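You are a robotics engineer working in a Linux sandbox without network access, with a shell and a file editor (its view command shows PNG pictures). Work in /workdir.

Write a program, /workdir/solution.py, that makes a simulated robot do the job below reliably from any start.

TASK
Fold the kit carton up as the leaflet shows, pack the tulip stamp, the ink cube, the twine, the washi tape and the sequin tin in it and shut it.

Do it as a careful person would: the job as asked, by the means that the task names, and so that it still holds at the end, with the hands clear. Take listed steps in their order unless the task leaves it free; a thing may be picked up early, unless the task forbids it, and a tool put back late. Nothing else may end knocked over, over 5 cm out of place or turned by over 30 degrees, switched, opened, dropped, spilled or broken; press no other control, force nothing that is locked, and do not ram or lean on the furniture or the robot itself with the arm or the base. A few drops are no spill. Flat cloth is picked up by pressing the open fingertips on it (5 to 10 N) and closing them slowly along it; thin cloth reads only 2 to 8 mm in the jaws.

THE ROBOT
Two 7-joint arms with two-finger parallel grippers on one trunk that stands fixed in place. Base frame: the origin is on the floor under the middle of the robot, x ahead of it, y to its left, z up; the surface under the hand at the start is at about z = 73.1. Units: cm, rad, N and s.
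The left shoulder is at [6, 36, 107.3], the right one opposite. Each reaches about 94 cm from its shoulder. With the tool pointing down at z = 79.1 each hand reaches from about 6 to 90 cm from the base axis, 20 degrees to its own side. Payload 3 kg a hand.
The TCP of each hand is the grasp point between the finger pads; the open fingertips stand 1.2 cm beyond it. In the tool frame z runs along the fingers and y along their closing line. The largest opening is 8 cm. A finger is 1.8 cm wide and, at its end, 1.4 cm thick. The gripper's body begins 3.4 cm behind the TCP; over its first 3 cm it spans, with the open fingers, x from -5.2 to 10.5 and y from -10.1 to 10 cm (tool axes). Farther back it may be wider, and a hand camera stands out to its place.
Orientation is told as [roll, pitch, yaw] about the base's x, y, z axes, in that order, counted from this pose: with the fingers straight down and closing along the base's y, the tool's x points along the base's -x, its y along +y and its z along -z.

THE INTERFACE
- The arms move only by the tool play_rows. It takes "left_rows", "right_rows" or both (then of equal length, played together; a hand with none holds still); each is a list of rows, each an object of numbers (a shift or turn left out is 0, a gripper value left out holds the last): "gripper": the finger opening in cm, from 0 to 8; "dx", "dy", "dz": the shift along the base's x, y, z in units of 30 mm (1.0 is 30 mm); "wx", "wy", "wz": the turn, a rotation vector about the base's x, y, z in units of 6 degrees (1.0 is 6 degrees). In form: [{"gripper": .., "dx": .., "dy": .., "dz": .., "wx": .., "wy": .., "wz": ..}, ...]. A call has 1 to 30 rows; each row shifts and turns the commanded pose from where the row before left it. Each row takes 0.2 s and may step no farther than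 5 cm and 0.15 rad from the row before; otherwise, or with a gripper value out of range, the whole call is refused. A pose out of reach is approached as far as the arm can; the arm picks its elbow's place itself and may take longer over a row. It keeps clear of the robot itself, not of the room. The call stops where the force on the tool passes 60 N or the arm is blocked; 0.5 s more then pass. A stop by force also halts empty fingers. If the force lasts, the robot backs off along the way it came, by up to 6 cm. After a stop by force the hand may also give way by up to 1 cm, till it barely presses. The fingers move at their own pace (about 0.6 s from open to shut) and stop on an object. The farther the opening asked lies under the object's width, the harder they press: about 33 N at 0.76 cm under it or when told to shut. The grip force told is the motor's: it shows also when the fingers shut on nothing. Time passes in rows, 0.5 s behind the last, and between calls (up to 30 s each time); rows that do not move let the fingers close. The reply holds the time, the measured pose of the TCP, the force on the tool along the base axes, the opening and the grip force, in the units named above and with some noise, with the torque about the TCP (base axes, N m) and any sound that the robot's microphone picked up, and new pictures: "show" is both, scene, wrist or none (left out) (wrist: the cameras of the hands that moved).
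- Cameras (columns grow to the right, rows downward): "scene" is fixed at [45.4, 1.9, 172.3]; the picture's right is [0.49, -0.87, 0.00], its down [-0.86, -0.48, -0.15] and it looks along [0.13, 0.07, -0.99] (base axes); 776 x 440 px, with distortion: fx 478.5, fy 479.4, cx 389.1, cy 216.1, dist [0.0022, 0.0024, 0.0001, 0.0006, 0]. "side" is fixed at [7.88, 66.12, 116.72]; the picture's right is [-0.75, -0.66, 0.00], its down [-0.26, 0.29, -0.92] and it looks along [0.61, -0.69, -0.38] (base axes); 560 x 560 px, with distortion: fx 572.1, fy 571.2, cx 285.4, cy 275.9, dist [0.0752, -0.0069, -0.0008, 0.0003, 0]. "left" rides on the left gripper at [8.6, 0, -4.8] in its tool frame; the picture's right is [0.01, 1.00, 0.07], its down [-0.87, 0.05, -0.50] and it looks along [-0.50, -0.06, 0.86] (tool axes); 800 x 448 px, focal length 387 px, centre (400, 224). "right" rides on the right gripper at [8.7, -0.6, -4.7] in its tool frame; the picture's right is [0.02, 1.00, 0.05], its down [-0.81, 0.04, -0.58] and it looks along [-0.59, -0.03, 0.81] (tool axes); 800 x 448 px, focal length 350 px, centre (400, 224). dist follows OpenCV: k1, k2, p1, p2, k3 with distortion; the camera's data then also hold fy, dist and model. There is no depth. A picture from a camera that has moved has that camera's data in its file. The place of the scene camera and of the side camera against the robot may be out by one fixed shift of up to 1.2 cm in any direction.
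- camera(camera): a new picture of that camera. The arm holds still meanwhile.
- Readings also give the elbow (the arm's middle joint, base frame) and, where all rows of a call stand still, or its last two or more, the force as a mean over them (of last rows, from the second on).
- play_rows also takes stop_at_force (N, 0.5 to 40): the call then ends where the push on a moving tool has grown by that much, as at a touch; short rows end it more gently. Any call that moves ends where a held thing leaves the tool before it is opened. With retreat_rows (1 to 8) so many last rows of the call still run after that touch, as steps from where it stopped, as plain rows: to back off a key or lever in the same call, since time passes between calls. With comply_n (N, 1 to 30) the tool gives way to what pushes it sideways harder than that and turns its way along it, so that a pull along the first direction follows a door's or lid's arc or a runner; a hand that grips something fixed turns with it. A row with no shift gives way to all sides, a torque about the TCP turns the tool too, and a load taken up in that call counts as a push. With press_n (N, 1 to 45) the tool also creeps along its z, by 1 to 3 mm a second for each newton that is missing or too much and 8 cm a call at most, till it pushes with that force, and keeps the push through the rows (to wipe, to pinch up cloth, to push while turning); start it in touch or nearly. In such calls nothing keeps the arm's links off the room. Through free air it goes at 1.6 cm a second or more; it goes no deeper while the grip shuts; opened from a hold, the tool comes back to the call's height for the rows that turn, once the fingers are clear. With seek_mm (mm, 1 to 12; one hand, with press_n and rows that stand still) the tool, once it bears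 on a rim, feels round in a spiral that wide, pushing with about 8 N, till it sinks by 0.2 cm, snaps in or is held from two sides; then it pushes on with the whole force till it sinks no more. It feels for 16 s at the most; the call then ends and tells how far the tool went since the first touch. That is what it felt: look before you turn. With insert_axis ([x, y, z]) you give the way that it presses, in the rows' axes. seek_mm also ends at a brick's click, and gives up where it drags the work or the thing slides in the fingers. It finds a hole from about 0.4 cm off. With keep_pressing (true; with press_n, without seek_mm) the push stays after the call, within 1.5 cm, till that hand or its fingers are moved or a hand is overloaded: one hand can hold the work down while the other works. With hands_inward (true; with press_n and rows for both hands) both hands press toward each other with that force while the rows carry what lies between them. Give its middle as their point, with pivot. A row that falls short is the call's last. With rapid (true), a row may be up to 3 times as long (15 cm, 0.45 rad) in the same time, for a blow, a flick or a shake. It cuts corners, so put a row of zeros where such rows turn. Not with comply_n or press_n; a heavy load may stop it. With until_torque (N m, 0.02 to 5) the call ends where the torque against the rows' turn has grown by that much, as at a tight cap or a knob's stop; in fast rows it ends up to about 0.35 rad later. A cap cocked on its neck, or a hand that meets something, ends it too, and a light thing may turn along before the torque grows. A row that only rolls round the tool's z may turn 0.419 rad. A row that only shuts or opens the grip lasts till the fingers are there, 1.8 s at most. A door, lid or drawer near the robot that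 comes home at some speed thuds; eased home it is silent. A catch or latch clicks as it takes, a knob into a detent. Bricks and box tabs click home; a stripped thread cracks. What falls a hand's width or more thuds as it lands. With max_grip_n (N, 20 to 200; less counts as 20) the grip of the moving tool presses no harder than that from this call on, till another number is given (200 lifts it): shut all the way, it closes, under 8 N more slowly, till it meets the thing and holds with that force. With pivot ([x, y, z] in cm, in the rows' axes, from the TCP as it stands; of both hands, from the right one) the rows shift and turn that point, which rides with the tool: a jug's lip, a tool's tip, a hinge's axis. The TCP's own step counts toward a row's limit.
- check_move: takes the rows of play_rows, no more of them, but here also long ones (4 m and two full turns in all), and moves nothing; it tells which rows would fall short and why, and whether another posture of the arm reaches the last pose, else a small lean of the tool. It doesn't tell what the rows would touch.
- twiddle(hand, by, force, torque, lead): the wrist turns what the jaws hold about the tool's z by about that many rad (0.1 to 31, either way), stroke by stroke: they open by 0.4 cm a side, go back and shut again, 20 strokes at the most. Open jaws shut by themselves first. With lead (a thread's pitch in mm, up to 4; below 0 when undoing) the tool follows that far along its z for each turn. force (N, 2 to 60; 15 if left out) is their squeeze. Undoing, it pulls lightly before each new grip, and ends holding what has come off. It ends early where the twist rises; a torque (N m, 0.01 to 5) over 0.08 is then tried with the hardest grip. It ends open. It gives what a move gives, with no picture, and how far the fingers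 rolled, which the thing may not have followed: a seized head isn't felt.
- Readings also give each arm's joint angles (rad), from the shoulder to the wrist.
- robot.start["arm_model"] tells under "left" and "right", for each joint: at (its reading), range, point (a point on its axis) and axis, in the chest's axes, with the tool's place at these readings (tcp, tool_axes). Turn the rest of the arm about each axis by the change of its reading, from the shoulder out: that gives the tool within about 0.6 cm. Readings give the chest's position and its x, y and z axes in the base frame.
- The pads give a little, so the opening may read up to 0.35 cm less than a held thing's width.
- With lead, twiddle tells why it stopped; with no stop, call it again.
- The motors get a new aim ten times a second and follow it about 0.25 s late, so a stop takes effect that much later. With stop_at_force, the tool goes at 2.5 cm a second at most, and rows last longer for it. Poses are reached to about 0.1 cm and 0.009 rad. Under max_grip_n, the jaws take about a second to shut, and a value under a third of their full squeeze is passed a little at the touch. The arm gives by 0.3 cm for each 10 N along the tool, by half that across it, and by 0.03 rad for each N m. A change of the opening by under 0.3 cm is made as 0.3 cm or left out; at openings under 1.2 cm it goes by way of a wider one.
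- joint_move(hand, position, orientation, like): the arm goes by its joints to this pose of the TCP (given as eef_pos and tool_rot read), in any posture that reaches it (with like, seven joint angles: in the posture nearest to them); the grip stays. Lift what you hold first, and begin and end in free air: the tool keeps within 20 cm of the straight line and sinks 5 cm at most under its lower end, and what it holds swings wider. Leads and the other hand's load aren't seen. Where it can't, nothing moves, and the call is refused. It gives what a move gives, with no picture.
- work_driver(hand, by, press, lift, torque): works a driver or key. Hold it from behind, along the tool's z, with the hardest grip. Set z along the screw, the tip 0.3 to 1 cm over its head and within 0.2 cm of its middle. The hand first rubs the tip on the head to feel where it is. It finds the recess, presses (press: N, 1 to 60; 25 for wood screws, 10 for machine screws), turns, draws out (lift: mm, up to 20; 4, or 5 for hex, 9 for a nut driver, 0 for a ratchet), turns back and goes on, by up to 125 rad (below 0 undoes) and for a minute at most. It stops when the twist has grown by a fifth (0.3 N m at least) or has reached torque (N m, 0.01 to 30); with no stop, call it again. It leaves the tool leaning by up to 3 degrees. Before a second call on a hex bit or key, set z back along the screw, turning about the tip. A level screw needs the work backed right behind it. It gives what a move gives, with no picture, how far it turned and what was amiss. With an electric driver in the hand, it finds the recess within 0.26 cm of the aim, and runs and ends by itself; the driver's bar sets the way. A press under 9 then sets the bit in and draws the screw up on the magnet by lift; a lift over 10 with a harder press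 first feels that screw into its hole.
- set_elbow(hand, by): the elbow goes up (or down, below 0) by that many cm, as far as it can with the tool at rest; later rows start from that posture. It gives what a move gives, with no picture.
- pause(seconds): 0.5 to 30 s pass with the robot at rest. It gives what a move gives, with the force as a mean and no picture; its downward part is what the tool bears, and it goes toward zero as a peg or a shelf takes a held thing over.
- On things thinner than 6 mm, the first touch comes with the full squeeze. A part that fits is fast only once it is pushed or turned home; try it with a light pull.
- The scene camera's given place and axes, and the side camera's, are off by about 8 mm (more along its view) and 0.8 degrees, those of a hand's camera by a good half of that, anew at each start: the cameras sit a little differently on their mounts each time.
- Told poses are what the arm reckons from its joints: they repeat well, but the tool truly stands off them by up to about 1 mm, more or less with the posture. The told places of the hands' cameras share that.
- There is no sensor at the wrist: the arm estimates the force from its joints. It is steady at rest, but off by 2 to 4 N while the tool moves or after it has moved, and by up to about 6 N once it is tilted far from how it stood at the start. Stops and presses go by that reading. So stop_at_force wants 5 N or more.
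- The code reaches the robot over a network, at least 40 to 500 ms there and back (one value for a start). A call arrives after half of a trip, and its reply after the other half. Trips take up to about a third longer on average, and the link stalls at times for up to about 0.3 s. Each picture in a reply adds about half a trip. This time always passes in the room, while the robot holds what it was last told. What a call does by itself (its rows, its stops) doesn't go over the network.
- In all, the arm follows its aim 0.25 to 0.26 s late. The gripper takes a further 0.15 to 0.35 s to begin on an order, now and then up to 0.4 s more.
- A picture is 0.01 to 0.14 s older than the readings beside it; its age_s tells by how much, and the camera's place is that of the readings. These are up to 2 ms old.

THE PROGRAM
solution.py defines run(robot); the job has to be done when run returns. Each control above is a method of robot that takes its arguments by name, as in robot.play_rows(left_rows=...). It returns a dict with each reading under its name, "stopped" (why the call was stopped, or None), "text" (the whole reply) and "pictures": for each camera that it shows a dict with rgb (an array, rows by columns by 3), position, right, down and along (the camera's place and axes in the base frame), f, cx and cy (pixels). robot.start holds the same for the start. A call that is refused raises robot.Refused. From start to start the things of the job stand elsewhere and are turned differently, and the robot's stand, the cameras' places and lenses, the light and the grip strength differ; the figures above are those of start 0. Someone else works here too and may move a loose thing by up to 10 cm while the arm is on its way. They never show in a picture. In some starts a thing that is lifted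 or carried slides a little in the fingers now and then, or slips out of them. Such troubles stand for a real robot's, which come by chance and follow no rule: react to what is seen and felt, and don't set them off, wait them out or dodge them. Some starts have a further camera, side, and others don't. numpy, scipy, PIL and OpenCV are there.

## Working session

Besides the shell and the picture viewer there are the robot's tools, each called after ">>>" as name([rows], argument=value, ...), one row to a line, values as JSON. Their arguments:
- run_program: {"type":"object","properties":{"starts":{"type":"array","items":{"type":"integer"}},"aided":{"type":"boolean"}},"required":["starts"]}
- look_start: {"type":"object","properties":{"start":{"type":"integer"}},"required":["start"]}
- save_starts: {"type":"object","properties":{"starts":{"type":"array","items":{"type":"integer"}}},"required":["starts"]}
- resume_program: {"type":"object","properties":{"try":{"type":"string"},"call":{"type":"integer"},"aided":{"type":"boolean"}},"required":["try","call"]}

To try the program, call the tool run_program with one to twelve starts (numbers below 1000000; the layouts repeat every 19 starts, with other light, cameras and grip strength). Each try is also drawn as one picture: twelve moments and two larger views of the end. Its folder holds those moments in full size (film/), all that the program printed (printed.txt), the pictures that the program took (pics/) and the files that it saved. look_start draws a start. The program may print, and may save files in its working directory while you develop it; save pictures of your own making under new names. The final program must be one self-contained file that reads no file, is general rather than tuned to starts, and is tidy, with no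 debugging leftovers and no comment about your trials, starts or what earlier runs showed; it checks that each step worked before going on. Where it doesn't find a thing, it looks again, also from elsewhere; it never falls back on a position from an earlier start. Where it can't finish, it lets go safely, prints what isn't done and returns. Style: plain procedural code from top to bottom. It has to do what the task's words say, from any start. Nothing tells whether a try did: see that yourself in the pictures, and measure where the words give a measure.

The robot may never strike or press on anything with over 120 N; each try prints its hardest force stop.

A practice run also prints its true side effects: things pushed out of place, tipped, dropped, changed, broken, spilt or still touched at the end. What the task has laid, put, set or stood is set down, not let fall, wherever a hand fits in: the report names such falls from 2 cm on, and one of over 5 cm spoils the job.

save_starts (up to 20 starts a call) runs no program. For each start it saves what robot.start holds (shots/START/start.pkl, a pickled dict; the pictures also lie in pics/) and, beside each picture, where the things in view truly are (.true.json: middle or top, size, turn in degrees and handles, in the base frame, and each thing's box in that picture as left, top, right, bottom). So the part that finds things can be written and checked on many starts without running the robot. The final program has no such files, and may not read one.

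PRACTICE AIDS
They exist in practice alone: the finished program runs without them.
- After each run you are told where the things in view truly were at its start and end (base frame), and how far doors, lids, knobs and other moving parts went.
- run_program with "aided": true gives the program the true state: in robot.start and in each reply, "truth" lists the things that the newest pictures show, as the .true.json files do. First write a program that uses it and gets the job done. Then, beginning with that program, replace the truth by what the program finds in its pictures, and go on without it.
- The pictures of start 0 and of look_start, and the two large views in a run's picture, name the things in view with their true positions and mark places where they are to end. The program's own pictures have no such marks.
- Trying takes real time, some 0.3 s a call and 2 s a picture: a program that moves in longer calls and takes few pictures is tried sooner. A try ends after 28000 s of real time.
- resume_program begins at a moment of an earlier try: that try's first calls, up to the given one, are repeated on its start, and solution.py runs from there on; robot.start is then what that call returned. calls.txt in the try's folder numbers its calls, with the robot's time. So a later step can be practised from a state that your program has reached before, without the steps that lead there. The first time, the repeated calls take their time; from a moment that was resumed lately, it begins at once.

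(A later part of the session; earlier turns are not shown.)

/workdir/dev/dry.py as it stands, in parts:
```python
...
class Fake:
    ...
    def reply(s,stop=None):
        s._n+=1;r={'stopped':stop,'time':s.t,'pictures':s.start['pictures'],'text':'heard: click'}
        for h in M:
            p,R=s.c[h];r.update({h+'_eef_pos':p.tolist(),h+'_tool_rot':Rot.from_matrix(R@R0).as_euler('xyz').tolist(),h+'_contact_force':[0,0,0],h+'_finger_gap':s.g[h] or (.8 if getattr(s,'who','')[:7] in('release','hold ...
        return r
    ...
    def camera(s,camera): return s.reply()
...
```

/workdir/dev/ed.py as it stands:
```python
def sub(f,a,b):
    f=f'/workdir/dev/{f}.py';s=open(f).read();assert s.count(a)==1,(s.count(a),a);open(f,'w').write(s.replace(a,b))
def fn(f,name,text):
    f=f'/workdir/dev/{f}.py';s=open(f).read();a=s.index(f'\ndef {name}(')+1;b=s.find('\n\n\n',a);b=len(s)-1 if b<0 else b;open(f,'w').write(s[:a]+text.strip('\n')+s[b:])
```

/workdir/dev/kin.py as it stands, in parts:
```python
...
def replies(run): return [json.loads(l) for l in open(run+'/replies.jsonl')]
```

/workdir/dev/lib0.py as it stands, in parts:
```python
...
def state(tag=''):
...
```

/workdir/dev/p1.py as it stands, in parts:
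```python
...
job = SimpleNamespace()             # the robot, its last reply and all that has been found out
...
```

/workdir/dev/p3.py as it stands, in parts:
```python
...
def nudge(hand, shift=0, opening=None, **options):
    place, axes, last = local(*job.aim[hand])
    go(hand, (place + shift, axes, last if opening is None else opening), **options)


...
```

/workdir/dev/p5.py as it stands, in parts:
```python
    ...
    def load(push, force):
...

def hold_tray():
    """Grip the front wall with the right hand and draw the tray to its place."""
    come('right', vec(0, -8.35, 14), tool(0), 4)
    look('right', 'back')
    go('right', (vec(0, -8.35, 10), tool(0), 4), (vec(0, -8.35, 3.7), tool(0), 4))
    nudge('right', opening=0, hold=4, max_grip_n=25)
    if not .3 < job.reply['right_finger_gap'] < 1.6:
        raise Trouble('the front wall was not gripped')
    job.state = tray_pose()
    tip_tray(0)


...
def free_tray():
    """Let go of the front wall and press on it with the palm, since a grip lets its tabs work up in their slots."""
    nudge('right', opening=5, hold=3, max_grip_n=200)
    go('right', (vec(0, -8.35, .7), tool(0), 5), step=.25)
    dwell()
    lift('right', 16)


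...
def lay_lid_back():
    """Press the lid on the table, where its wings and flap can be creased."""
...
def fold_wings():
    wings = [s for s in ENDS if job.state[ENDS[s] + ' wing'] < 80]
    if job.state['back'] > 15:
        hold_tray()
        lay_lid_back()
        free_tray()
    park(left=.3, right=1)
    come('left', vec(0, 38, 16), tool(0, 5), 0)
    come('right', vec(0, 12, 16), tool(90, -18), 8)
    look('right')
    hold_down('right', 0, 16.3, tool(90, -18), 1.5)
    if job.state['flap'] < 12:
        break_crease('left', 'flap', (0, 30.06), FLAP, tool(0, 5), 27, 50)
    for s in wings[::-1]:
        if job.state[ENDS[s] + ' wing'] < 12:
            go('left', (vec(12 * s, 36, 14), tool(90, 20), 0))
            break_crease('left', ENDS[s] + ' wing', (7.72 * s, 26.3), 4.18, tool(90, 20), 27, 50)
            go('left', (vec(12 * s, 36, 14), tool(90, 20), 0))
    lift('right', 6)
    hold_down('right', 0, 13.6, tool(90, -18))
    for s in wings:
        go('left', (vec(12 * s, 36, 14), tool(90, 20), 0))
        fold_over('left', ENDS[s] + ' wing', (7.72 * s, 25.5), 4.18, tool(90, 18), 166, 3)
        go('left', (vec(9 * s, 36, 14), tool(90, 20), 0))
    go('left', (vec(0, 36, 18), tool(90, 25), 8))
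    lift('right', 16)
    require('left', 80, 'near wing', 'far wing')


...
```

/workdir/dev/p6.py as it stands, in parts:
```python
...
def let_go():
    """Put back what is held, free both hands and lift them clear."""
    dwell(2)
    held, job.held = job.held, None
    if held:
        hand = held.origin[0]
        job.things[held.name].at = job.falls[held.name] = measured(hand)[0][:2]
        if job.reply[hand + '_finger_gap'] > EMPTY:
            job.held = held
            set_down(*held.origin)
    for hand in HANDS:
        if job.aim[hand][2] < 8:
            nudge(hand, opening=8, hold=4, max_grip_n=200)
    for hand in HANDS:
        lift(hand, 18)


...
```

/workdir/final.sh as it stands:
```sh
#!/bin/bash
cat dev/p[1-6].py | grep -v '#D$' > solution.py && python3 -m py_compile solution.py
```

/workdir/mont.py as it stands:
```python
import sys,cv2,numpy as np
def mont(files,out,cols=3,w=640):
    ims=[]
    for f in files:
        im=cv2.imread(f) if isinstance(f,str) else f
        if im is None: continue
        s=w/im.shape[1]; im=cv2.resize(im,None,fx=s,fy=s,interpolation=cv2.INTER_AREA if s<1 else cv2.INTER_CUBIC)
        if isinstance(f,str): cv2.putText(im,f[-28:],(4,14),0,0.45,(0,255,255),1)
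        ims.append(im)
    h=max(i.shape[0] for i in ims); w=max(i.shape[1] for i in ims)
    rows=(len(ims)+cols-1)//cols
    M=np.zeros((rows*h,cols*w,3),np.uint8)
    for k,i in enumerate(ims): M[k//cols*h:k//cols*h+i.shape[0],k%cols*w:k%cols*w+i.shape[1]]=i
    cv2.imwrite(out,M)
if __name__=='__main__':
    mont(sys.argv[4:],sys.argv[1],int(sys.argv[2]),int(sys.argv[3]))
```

View /tmp/m.png

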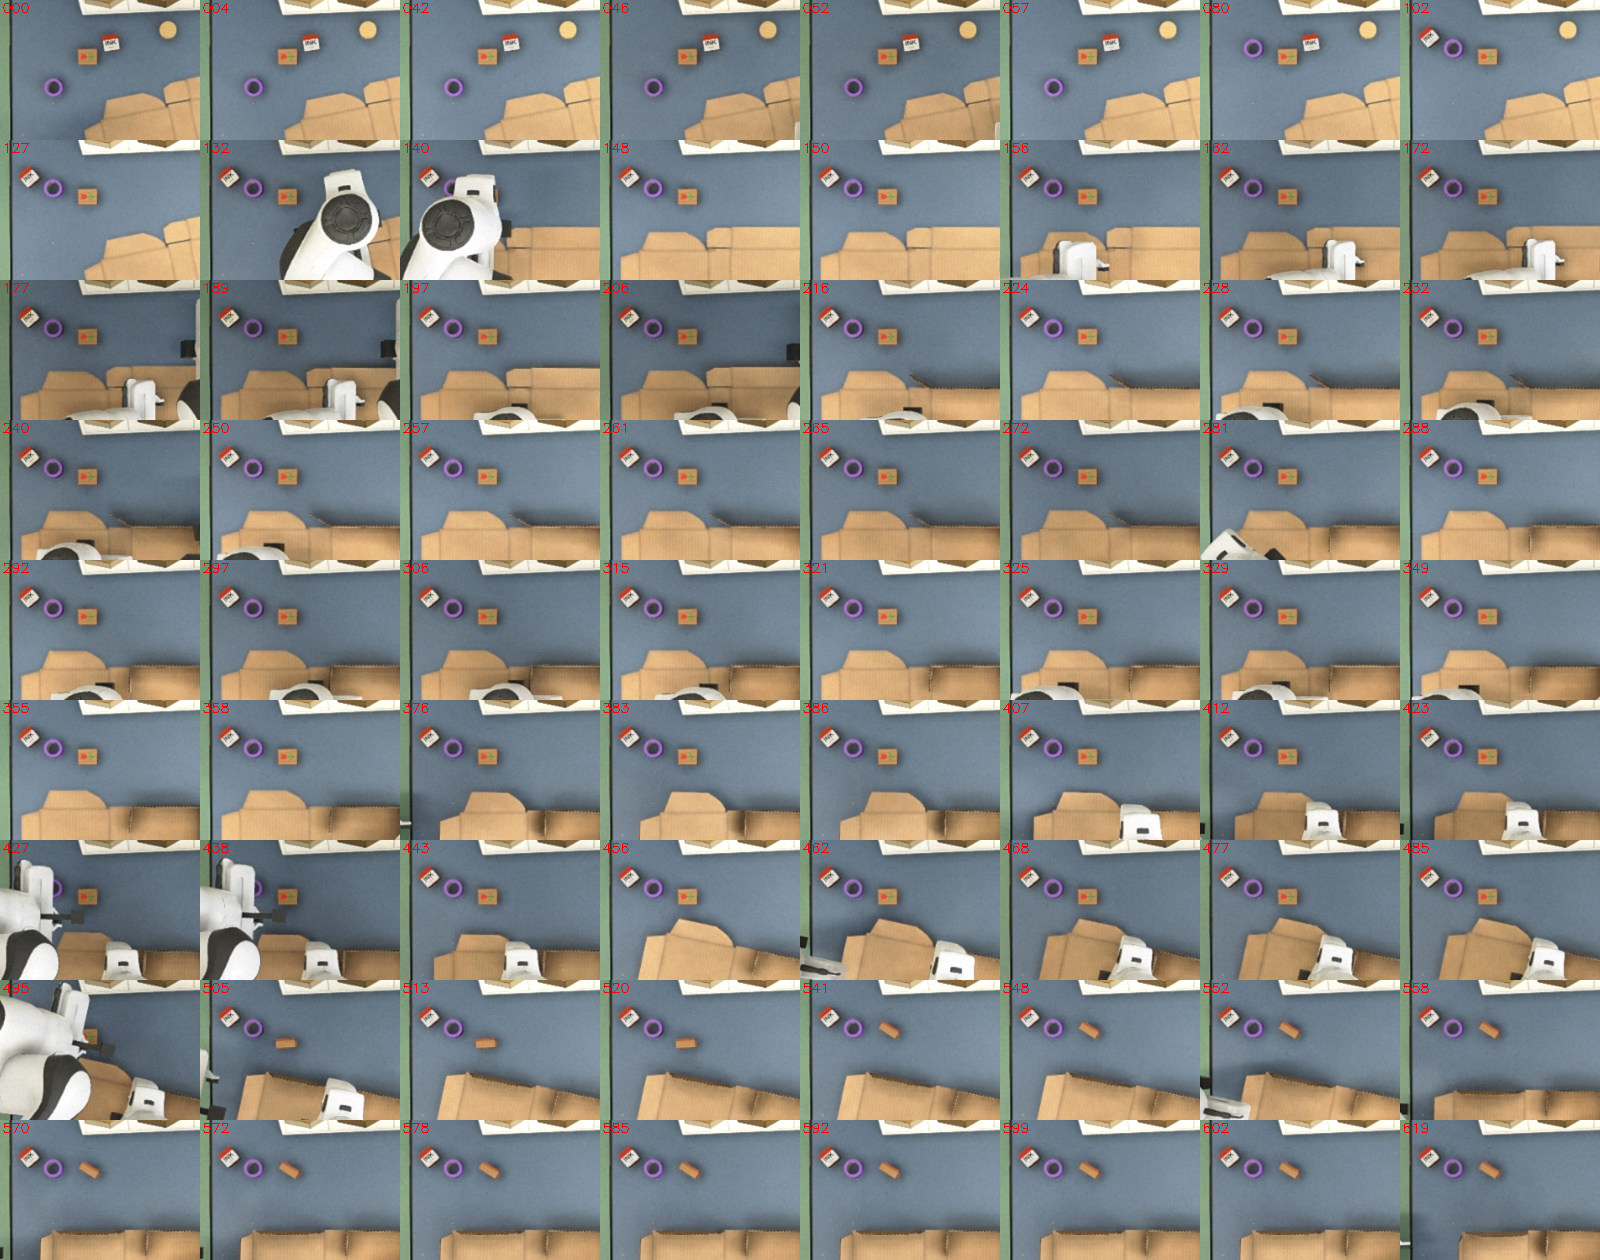

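```bash
cd /workdir && P=runs/092_start343/pics && ls $P/4[0-6]*.png | xargs -n1 basename | tr '\n' ' '; python3 - <<'E'
import json
for n in ('423_scene','427_scene','438_scene','443_scene','456_scene'):
    d=json.load(open(f'/workdir/runs/092_start343/pics/{n}.json'));print(n,{k:d[k] for k in d if k in('time','age_s','t')})
E
sed -n 395,445p runs/092_start343/calls.txt | tr '\n' ';'; python3 mont.py /tmp/m.png 2 780 $P/442_left.png $P/443_scene.png $P/456_scene.png $P/495_scene.png
```

```text
406_right.png 407_scene.png 411_left.png 412_scene.png 422_left.png 423_scene.png 426_left.png 427_scene.png 437_left.png 438_scene.png 442_left.png 443_scene.png 455_left.png 456_scene.png 461_right.png 462_scene.png 467_left.png 468_scene.png 423_scene {'age_s': 0.073}
427_scene {'age_s': 0.09}
438_scene {'age_s': 0.098}
443_scene {'age_s': 0.052}
456_scene {'age_s': 0.051}
395 1088.4 s play_rows;396 1089.5 s play_rows;397 1092.8 s play_rows;398 1096.5 s play_rows;399 1096.7 s camera;400 1097.0 s camera;401 1099.2 s play_rows;402 1101.7 s play_rows;403 1103.4 s play_rows;404 1103.6 s camera;405 1103.9 s camera;406 1106.1 s play_rows;407 1108.5 s play_rows;408 1111.2 s pause;409 1113.7 s play_rows;410 1116.5 s play_rows;411 1119.2 s play_rows;412 1121.8 s play_rows;413 1126.5 s play_rows;414 1128.5 s play_rows;415 1134.4 s play_rows;416 1136.6 s joint_move;417 1136.8 s camera;418 1137.2 s camera;419 1141.0 s joint_move;420 1143.1 s joint_move;421 1148.8 s play_rows;422 1153.8 s play_rows;423 1154.0 s camera;424 1154.3 s camera;425 1156.8 s play_rows;426 1159.7 s play_rows;427 1163.2 s play_rows;428 1165.6 s play_rows;429 1165.8 s camera;430 1166.2 s camera;431 1168.5 s play_rows;432 1171.0 s play_rows;433 1173.5 s play_rows;434 1175.6 s play_rows;435 1177.9 s play_rows;436 1181.2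 s play_rows;437 1184.2 s play_rows;438 1184.4 s camera;439 1184.7 s camera;440 1186.8 s play_rows;441 1189.0 s play_rows;442 1191.3 s play_rows;443 1194.0 s play_rows;444 1195.1 s play_rows;445 1196.8 s play_rows;
```

View /tmp/m.png

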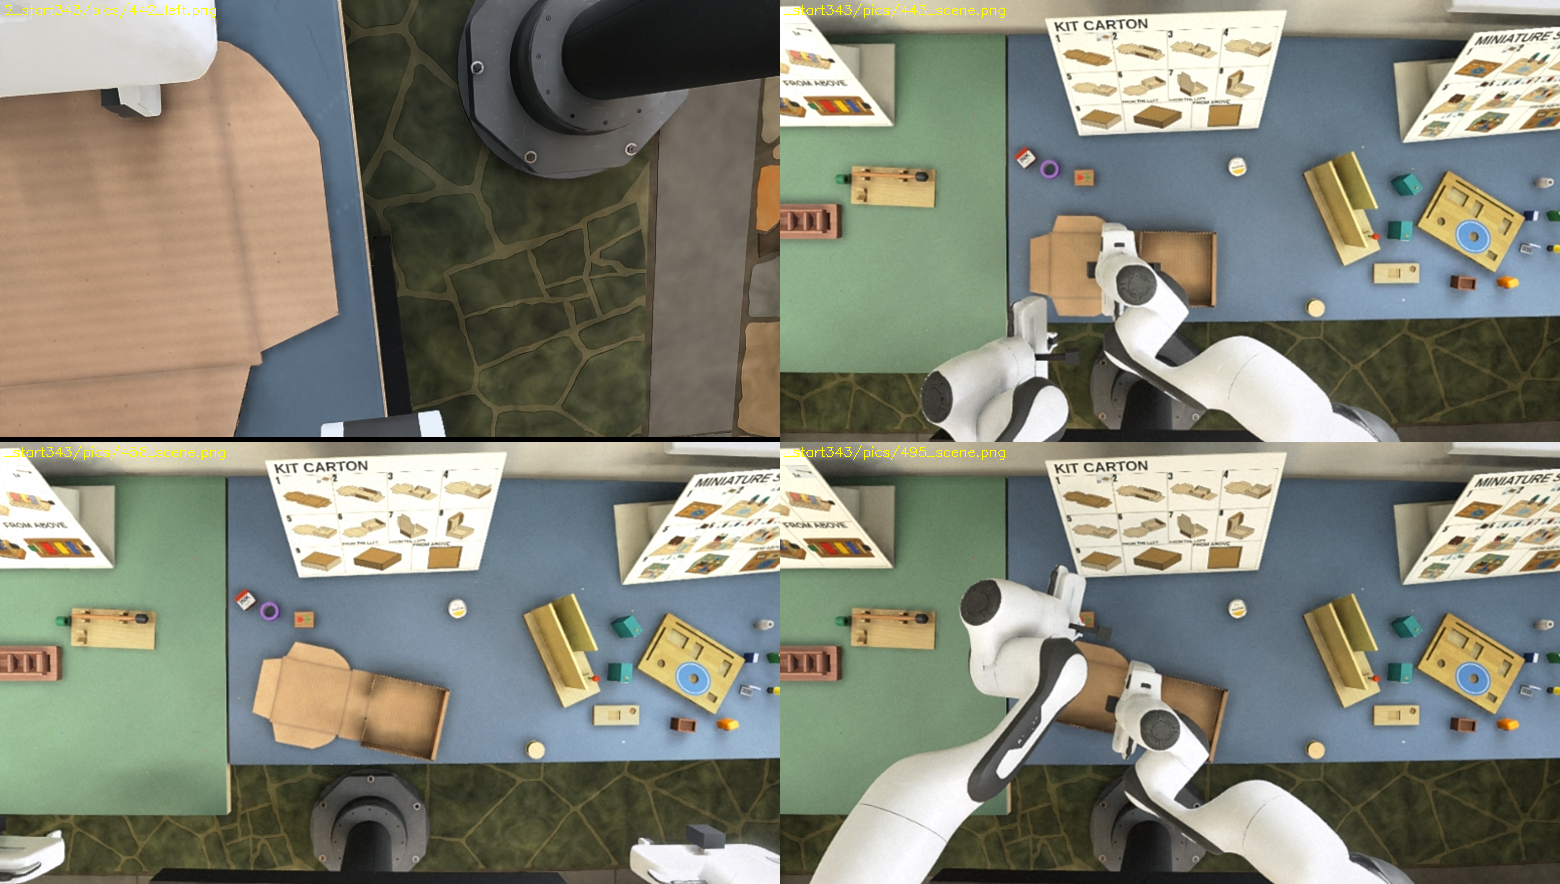

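```bash
cd /workdir && cp solution.py dev/bak092/solution.py && cat > solution.py <<'E'
def run(robot):
    print(robot.start['text'][:1200])
    r = robot.camera(camera='scene')
    print([(t['name'], t['centre'], t.get('yaw'), t.get('tilt'), t.get('now')) for t in r['truth'] if t['name'] in ('kit carton', 'kit carton left lid wing', 'kit carton lid')])
    robot.camera(camera='left')
E
```

```text
(no output)
```

>>> resume_program(try="092_start343", call=407, aided=true)

```text
start 343: the program ran to its end; ended at 1108 s after 2 calls; force stops 1, the hardest at 60 N; side effects: kit box lid is still touched; picture: runs/093_start343/film.png
truly, at the start (base frame, cm): kit carton middle [62.2, -19.7, 72.1], turned 13.0 degrees; tulip stamp middle [77.9, 14.4, 73.0], turned 2.0 degrees; kit carton inside top [62.1, -19.6, 72.3], turned 13.0 degrees; ink cube middle [81.3, 9.1, 73.0], turned -80.0 degrees; twine middle [84.5, -4.1, 73.0], turned 84.0 degrees; washi tape middle [70.6, 22.1, 73.0], turned -152.0 degrees; sequin tin middle [81.3, -21.0, 72.9], turned 105.0 degrees; kit carton lid flap middle [55.2, 11.7, 72.1], turned to 0.0 degrees (shut 90.0, open 0.0); kit carton left side middle [51.7, -22.1, 72.1], turned to -0.0 degrees (shut 90.0, open 0.0); kit carton left front ear middle [54.2, -33.0, 72.1], turned to -0.0 degrees (shut 90.0, open 0.0); kit carton front wall middle [64.6, -30.7, 72.1], turned to -0.0 degrees (shut 90.0, open 0.0); kit carton wall top middle [65.2, -33.5, 72.1], turned to -0.0 degrees (shut 90.0, open 0.0); kit carton right lid wing middle [66.8, 4.1, 72.1], turned to 0.0 degrees (shut 90.0, open 0.0); kit carton lid middle [57.4, 1.7, 72.1], turned to 0.0 degrees (shut 90.0, open 0.0); kit carton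 left back ear middle [49.3, -11.1, 72.1], turned to 0.0 degrees (shut 90.0, open 0.0); kit carton inner wall middle [65.8, -36.3, 72.1], turned to -0.0 degrees (shut 90.0, open 0.0)
truly, at the end (base frame, cm): kit carton middle [58.4, -9.3, 72.2], turned -1.0 degrees; tulip stamp middle [77.9, 14.4, 73.0], turned 2.0 degrees; kit carton inside top [58.4, -9.2, 72.4], turned -1.0 degrees; ink cube middle [82.1, 28.1, 73.0], turned -48.0 degrees; twine middle [48.5, -40.5, 73.0], turned -125.0 degrees; washi tape middle [79.6, 22.4, 73.0], turned -136.0 degrees; sequin tin middle [81.3, -21.0, 72.9], turned 105.0 degrees; kit carton lid middle [59.0, 12.6, 72.1], turned to 1.3 degrees (shut 90.0, open 0.0); kit carton back wall middle [58.7, 1.9, 72.2], turned to -1.7 degrees (shut 90.0, open 0.0); kit carton left lid wing middle [49.3, 13.2, 72.2], turned to 0.2 degrees (shut 90.0, open 0.0); kit carton left back ear middle [53.4, -0.8, 74.8], turned to 89.2 degrees (shut 90.0, open 0.0); kit carton right back ear middle [63.9, -1.1, 74.8], turned to 89.1 degrees (shut 90.0, open 0.0); kit carton right lid wing middle [68.7, 12.7, 72.2], turned to 0.1 degrees (shut 90.0, open 0.0); kit carton lid flap middle [59.3, 22.8, 72.1], turned to 0.0 degrees (shut 90.0, open 0.0); kit carton left side middle [50.3, -9.1, 74.8], turned to 90.8 degrees (shut 90.0, open 0.0); kit carton right side middle [66.5, -9.5, 74.8], turned to 90.8 degrees (shut 90.0, open 0.0)
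truly, parts that move: kit carton lid flap turns from 90 (shut) to 0 (open) degrees: 0 at the start, 0 to 0.4 on the way, 0 at the end; kit carton left side turns from 90 (shut) to 0 (open) degrees: -0 at the start, -0 to 154.1 on the way, 90.8 at the end; kit carton left front ear turns from 90 (shut) to 0 (open) degrees: -0 at the start, -56.8 to 153.6 on the way, 91.2 at the end; kit carton front wall turns from 90 (shut) to 0 (open) degrees: -0 at the start, -0.1 to 91.1 on the way, 13 at the end; kit carton wall top turns from 90 (shut) to 0 (open) degrees: -0 at the start, -0 to 76.4 on the way, 41.6 at the end; kit carton right lid wing turns from 90 (shut) to 0 (open) degrees: 0 at the start, 0 to 0.2 on the way, 0.1 at the end; kit carton lid turns from 90 (shut) to 0 (open) degrees: 0 at the start, 0 to 3.1 on the way, 1.3 at the end; kit carton left back ear turns from 90 (shut) to 0 (open) degrees: 0 at the start, -56.8 to 150.9 on the way, 89.2 at the end
time: 1107.1
left_eef_pos: [44.35, 18.8, 73.43]
left_tool_rot: [-0.037, 0.344, 1.574]
left_contact_force: [-7.4, 2.5, 5.1]
left_moment: [-0.35, 0.17, -0.13]
left_finger_gap: 0.0
left_grasp_force: 17.1
left_joint angles: [-0.084, 0.564, 0.545, 2.478, 1.354, 0.026, 0.593]
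left_elbow: [29.1, 33.7, 130.19]
right_eef_pos: [57.67, 8.73, 73.72]
right_tool_rot: [-0.002, -0.312, 1.571]
right_contact_force: [-8.1, -5.9, 33.3]
right_moment: [-0.39, 0.47, -0.05]
right_finger_gap: 8.0
right_grasp_force: 0.1
right_joint angles: [0.178, 0.99, 0.52, 1.731, -0.419, 0.372, -0.735]
right_elbow: [35.12, -26.58, 118.68]
left joints allow a turn about the tool's z of: [6.283, -1.571]
chest position: [-0.09, -0.03, 107.31]
chest axes: [[1.0, 0.0, 0.001], [0.0, 1.0, 0.0002], [-0.001, -0.0002, 1.0]]
stops so far: 1, the hardest at 60 N
[('kit carton', [58.4, -9.3, 72.2], -1.0, 0, None), ('kit carton lid', [59.0, 12.6, 72.1], None, None, 1.3), ('kit carton left lid wing', [49.3, 13.2, 72.2], None, None, 0.2)]
```

```bash
cd /workdir && cp dev/bak092/solution.py solution.py
```

```text
(no output)
```

```bash
cd /workdir && python3 - <<'E'
import glob,json,collections,numpy as np
stat=collections.defaultdict(list)
for f in sorted(glob.glob('runs/0[5-9]*/replies.jsonl')):
    R=[json.loads(l) for l in open(f)]
    for p,r in zip(R,R[1:]):
        if r['stopped'] and 'passed its limit' in r['stopped']:
            h='left' if 'left hand' in r['stopped'] else 'right'
            print(f.split('/')[1],r['n'],r['who'][:3],h,r['stopped'][11:18],r['stopped'].split('limit at')[1][:6],p[h+'_joint angles'][4:],r[h+'_joint angles'][4:])
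E
```

```text
052_start51 620 ['x:1359', 'debug_steps:1369'] right row 1 (  60 N  [-0.056, 0.702, -0.129] [-0.056, 0.702, -0.131]
053_start54 352 ['lock_front:1079'] right row 2 (  60 N  [-0.227, 0.394, 0.614] [-0.227, 0.377, 0.609]
053_start54 374 ['lock_front:1075'] right row 10   62 N  [-0.199, 0.517, 0.637] [-0.215, 0.531, 0.663]
053_start59 309 ['lock_front:1075'] right row 10   62 N  [-0.115, 0.372, 0.529] [-0.134, 0.382, 0.555]
053_start59 333 ['lock_front:1075'] right row 8 (  66 N  [-0.147, 0.384, 0.557] [-0.155, 0.4, 0.576]
053_start60 275 ['lock_front:1075'] right row 12   64 N  [-0.244, 0.548, 0.752] [-0.26, 0.557, 0.768]
059_start81 128 ['load:951', 'break_crease:966', 'raise_sides:1011'] right row 9 (  60 N  [0.394, -0.258, -1.229] [0.384, -0.246, -1.241]
065_start105 506 ['break_crease:993', 'fold_wings:1274'] right row 9 (  60 N  [-0.414, 0.414, -0.763] [-0.412, 0.417, -0.754]
066_start201 354 ['lock_front:1175'] right row 3 (  60 N  [-0.19, 0.463, 0.62] [-0.192, 0.449, 0.62]
066_start201 375 ['free_tray:1213', 'lock_front:1180'] right row 29   66 N  [-0.091, 0.56, 0.456] [-0.073, 0.483, 0.457]
066_start201 396 ['free_tray:1213', 'lock_front:1180'] right row 27   62 N  [-0.115, 0.574, 0.471] [-0.098, 0.508, 0.469]
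066_start201 417 ['free_tray:1213', 'lock_front:1180'] right row 29   67 N  [-0.122, 0.592, 0.476] [-0.094, 0.522, 0.457]
066_start201 438 ['free_tray:1213', 'lock_front:1180'] right row 27   60 N  [-0.145, 0.599, 0.492] [-0.126, 0.531, 0.489]
066_start204 330 ['lock_front:1175'] right row 2 (  88 N  [-0.265, 0.454, 0.733] [-0.265, 0.443, 0.73]
071_start201 111 ['release:758', 'set_down:774', 'put_aside:798'] left row 10   60 N  [-0.028, 0.976, 0.019] [-0.026, 0.963, 0.017]
071_start201 672 ['roll_inner_wall:1159', 'lock_front:1191'] right row 15   62 N  [-0.042, 0.517, 0.517] [-0.045, 0.511, 0.518]
071_start201 804 ['roll_inner_wall:1159', 'lock_front:1191'] right row 15   66 N  [-0.093, 0.539, 0.531] [-0.093, 0.525, 0.532]
071_start201 847 ['roll_inner_wall:1159', 'lock_front:1191'] right row 15   64 N  [-0.07, 0.562, 0.524] [-0.086, 0.555, 0.538]
087_start317 281 ['roll_inner_wall:1202', 'lock_front:1236'] right row 6 (  67 N  [-0.108, 0.475, 0.56] [-0.117, 0.476, 0.576]
087_start317 306 ['roll_inner_wall:1202', 'lock_front:1236'] right row 6 (  67 N  [-0.15, 0.492, 0.588] [-0.164, 0.501, 0.606]
087_start317 330 ['roll_inner_wall:1202', 'lock_front:1236'] right row 7 (  68 N  [-0.045, 0.471, 0.51] [-0.065, 0.485, 0.534]
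```

```bash
cd /workdir && python3 - <<'E'
import glob,json,collections,numpy as np
stat=collections.defaultdict(list)
for f in sorted(glob.glob('runs/07*/replies.jsonl')):
    R=[json.loads(l) for l in open(f)]
    per=collections.defaultdict(list)
    for p,r in zip(R,R[1:]):
        for h in('left','right'):
            if np.linalg.norm(np.subtract(r[h+'_eef_pos'],p[h+'_eef_pos']))>.25 and r[h+'_eef_pos'][2]<80:
                w=[x.split(':')[0] for x in r['who'] if not x.startswith('load')]
                per[(h,w[-1],w[0])].append((r[h+'_joint angles'][5],abs(r[h+'_joint angles'][4]-p[h+'_joint angles'][4]) if p[h+'_eef_pos'][2]<80 else 0))
    for k,v in per.items(): stat[k].append((min(abs(a) for a,b in v),max(b for a,b in v)))
for k,v in sorted(stat.items()):
    v=np.array(v)
    if v[:,0].min()<.2: print(k,len(v),'min|j6|',np.percentile(v[:,0],[0,25,50]).round(2),'max dj5',np.percentile(v[:,1],[50,90,100]).round(2))
E
```

```text
('left', 'fold_back_ears', 'fold_ear') 19 min|j6| [0.02 0.07 0.09] max dj5 [0.17 0.29 0.33]
('left', 'fold_wings', 'break_crease') 18 min|j6| [0.01 0.07 0.1 ] max dj5 [0.25 0.28 0.29]
('left', 'fold_wings', 'fold_over') 18 min|j6| [0.01 0.03 0.05] max dj5 [0.36 0.48 0.56]
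('left', 'fold_wings', 'lay_lid_back') 18 min|j6| [0.19 0.23 0.24] max dj5 [0. 0. 0.]
('left', 'lay_out', 'lay_out') 19 min|j6| [0.1  0.17 0.21] max dj5 [0.1  0.24 0.25]
('left', 'lay_out', 'release') 19 min|j6| [0.06 0.7  0.8 ] max dj5 [0.01 0.01 0.01]
('left', 'lay_out', 'set_down') 19 min|j6| [0.04 0.69 0.78] max dj5 [0.   0.   0.01]
('left', 'raise_sides', 'hold_down') 19 min|j6| [0.04 0.11 0.16] max dj5 [0.01 0.04 0.04]
('right', 'fold_front_ears', 'fold_ear') 19 min|j6| [0.01 0.02 0.05] max dj5 [0.65 0.86 0.88]
('right', 'lay_out', 'lay_out') 19 min|j6| [0.01 0.16 0.3 ] max dj5 [0.1  0.18 0.27]
('right', 'lay_out', 'release') 20 min|j6| [0.04 0.48 0.68] max dj5 [0.   0.03 0.1 ]
('right', 'lay_out', 'set_down') 20 min|j6| [0.   0.47 0.66] max dj5 [0.   0.01 0.12]
('right', 'pack', 'pick_up') 18 min|j6| [0.06 0.4  0.68] max dj5 [0.   0.03 0.25]
('right', 'pack', 'release') 18 min|j6| [0.14 0.33 0.39] max dj5 [0.01 0.03 0.04]
('right', 'pack', 'set_down') 18 min|j6| [0.12 0.3  0.36] max dj5 [0.01 0.01 0.02]
('right', 'pack', 'travel') 18 min|j6| [0.17 0.41 0.73] max dj5 [0. 0. 0.]
('right', 'raise_back', 'tip_tray') 18 min|j6| [0.17 0.19 0.2 ] max dj5 [0.2  0.23 0.24]
('right', 'raise_front', 'raise_front') 19 min|j6| [0.19 0.23 0.32] max dj5 [0. 0. 0.]
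('right', 'raise_sides', 'break_crease') 19 min|j6| [0.   0.01 0.02] max dj5 [0.01 0.02 0.03]
('right', 'raise_sides', 'dwell') 16 min|j6| [0.04 0.16 0.25] max dj5 [0. 0. 0.]
('right', 'raise_sides', 'fold_over') 19 min|j6| [0.01 0.03 0.05] max dj5 [0.15 0.22 0.24]
```

```bash
cd /workdir && grep -E "^ *(look )?n1(2[3-9]|3[0-1]) " runs/059_start81/log.txt | cut -c1-230; echo; grep -E "^ *(look )?n(49[89]|50[0-9]) " runs/065_start105/log.txt | cut -c1-230; python3 - <<'E'
import glob,json,collections,numpy as np,re
v=collections.defaultdict(list)
for f in sorted(glob.glob('runs/07*/log.txt')):
    for l in open(f):
        if 'load:' in l:
            m=re.findall(r'([LR])\[([^\]]*)\] F\[([^\]]*)\] g([\d.]+)',l)
            for h,p,F,g in m:
                if float(g)<1:
                    p=eval(p);F=eval(F)
                    v[(h,round(p[0]/10),round(p[1]/10))].append((*F,p[2]))
for k,a in v.items():
    a=np.array(a);print(k,len(a),'|F| pct',np.percentile(np.linalg.norm(a[:,:3],axis=1),[50,90,100]).round(0),'Fz',np.percentile(a[:,2],[0,50,90,100]))
E
```

```text
  n123 t340 raise_sides:1010 L[0.04,1.91,1.83] F[-5,4,33] g8.0 R[-12.03,-14.92,14.03] F[1,-0,-1] g0.0 C[0.1,-0.0,0.2] y-0 t0
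  n124 t342 break_crease:960<raise_sides:1011 L[0.04,1.90,1.83] F[-4,4,33] g8.0 R[-15.73,-6.44,12.37] F[1,-1,-0] g0.0 C[0.1,-0.0,0.2] y-0 t0
look n126 break_crease seen119 err[-0.01,0.01] y0.1
  n127 t345 break_crease:965<raise_sides:1011 L[-0.05,1.93,1.83] F[-4,4,33] g8.0 R[-15.74,-6.51,2.31] F[0,-1,-1] g0.0 C[0.0,-0.0,0.2] y-0 t0
  n128 t347 load:951<break_crease:966 L[-0.01,1.91,1.88] F[-0,4,1] g7.98 R[-14.58,-6.40,1.58] F[1,-1,-1] g1.0 C[0.7,0.2,0.2] y1 t0 STOP:row 9 (right hand): the force on the tool passed its limit at 60 N (the readings are from
  n129 t350 dwell:419<let_go:1325 L[-0.03,1.90,1.88] F[-1,3,3] g8.0 R[-14.54,-6.43,1.54] F[1,-1,1] g0.0 C[0.8,0.1,0.2] y1 t0
  n130 t352 let_go:1335 L[-0.03,1.90,1.88] F[-1,3,3] g8.0 R[-14.55,-6.43,1.55] F[1,-0,-1] g1.0 C[0.8,0.1,0.2] y1 t0
  n131 t355 lift:490<let_go:1337 L[-0.04,1.97,17.87] F[0,1,-1] g8.0 R[-14.54,-6.43,1.54] F[1,-1,-1] g1.0 C[0.7,0.1,0.3] y1 t0

look n498 break_crease seen73 err[0.32,0.04] y0.0 !fs=101/90 !fbe=83/92 fw=24
  n499 t1300 fold_wings:1275 L[12.07,36.12,14.04] F[-2,0,1] g0.0 R[0.03,15.49,1.65] F[-7,-4,26] g7.99 C[-0.3,-0.0,0.8] y-0 t4
  n500 t1302 fold_wings:1273 L[-11.93,36.13,13.98] F[-1,-1,2] g0.0 R[0.04,15.49,1.65] F[-6,-3,26] g7.99 C[-0.3,-0.0,0.8] y-0 t4
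  n501 t1304 break_crease:986<fold_wings:1274 L[-14.26,26.37,12.37] F[-1,-0,0] g0.0 R[0.04,15.49,1.66] F[-6,-3,26] g7.99 C[-0.3,-0.0,0.8] y-0 t4
look n503 break_crease seen27 err[0.19,0.28] y0.2 !fs=101/90 !fbe=83/92
  n504 t1306 break_crease:991<fold_wings:1274 L[-14.29,26.43,2.39] F[-1,-1,1] g0.0 R[0.22,15.27,1.66] F[-7,-3,26] g7.99 C[-0.2,-0.3,0.8] y-0 t4
  n505 t1309 load:977<break_crease:992 L[-13.01,26.44,1.42] F[-8,0,1] g0.0 R[0.25,15.26,1.66] F[-6,-3,26] g7.99 C[-0.2,-0.3,0.8] y-1 t4
  n506 t1311 break_crease:993<fold_wings:1274 L[-12.58,26.40,2.80] F[-0,-0,0] g0.0 R[0.53,15.24,1.70] F[-2,-1,1] g7.99 C[-0.2,-0.4,0.8] y-1 t4 STOP:row 9 (right hand): the force on the tool passed its limit at 60 N (the readings a
  n507 t1314 dwell:432<let_go:1377 L[-12.60,26.41,2.78] F[-0,-0,0] g0.0 R[0.53,15.24,1.70] F[-2,-1,0] g7.99 C[-0.2,-0.4,0.8] y-1 t4
  n508 t1317 let_go:1387 L[-12.65,26.40,2.87] F[0,1,-0] g7.99 R[0.53,15.23,1.70] F[-2,-1,1] g7.99 C[-0.2,-0.4,0.8] y-1 t4
  n509 t1319 lift:503<let_go:1389 L[-12.71,26.46,18.10] F[-1,1,1] g7.99 R[0.48,15.23,1.70] F[-3,-1,1] g7.99 C[-0.2,-0.4,0.8] y-1 t4
('R', -1, -1) 70 |F| pct [ 9. 13. 19.] Fz [-2.  3.  6. 11.]
('R', 1, -1) 54 |F| pct [ 8. 11. 15.] Fz [-2.  0.  2.  4.]
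('R', 0, -2) 47 |F| pct [11. 15. 19.] Fz [-2.   4.   6.4  8. ]
('L', 0, 4) 51 |F| pct [ 9. 14. 16.] Fz [-1.  3.  6.  8.]
('L', 1, 3) 57 |F| pct [ 8. 12. 16.] Fz [-4.  0.  2.  3.]
('L', -1, 3) 59 |F| pct [10. 16. 20.] Fz [-1.   5.  10.2 13. ]
```

```bash
cd /workdir/dev && python3 - <<'E'
from ed import *
sub('p5','''    if job.state['back'] > 15:
        hold_tray()
        lay_lid_back()
        free_tray()
''','''    hold_tray()
    if job.state['back'] > 15:
        lay_lid_back()
    free_tray()
''')
sub('p6','''        if job.aim[hand][2] < 8:
            nudge(hand, opening=8, hold=4, max_grip_n=200)
''','''        if job.aim[hand][2] < 8:    # shut fingers open only a little, or they would shove what lies beside them
            nudge(hand, opening=8 if job.reply[hand + '_finger_gap'] > .3 else 1.3, hold=4, max_grip_n=200)
''')
E
cd .. && ./final.sh && awk 'length>120' solution.py; mkdir -p dev/bak094 && cp dev/p[1-6].py solution.py dev/bak094/
```

```text
(no output)
```

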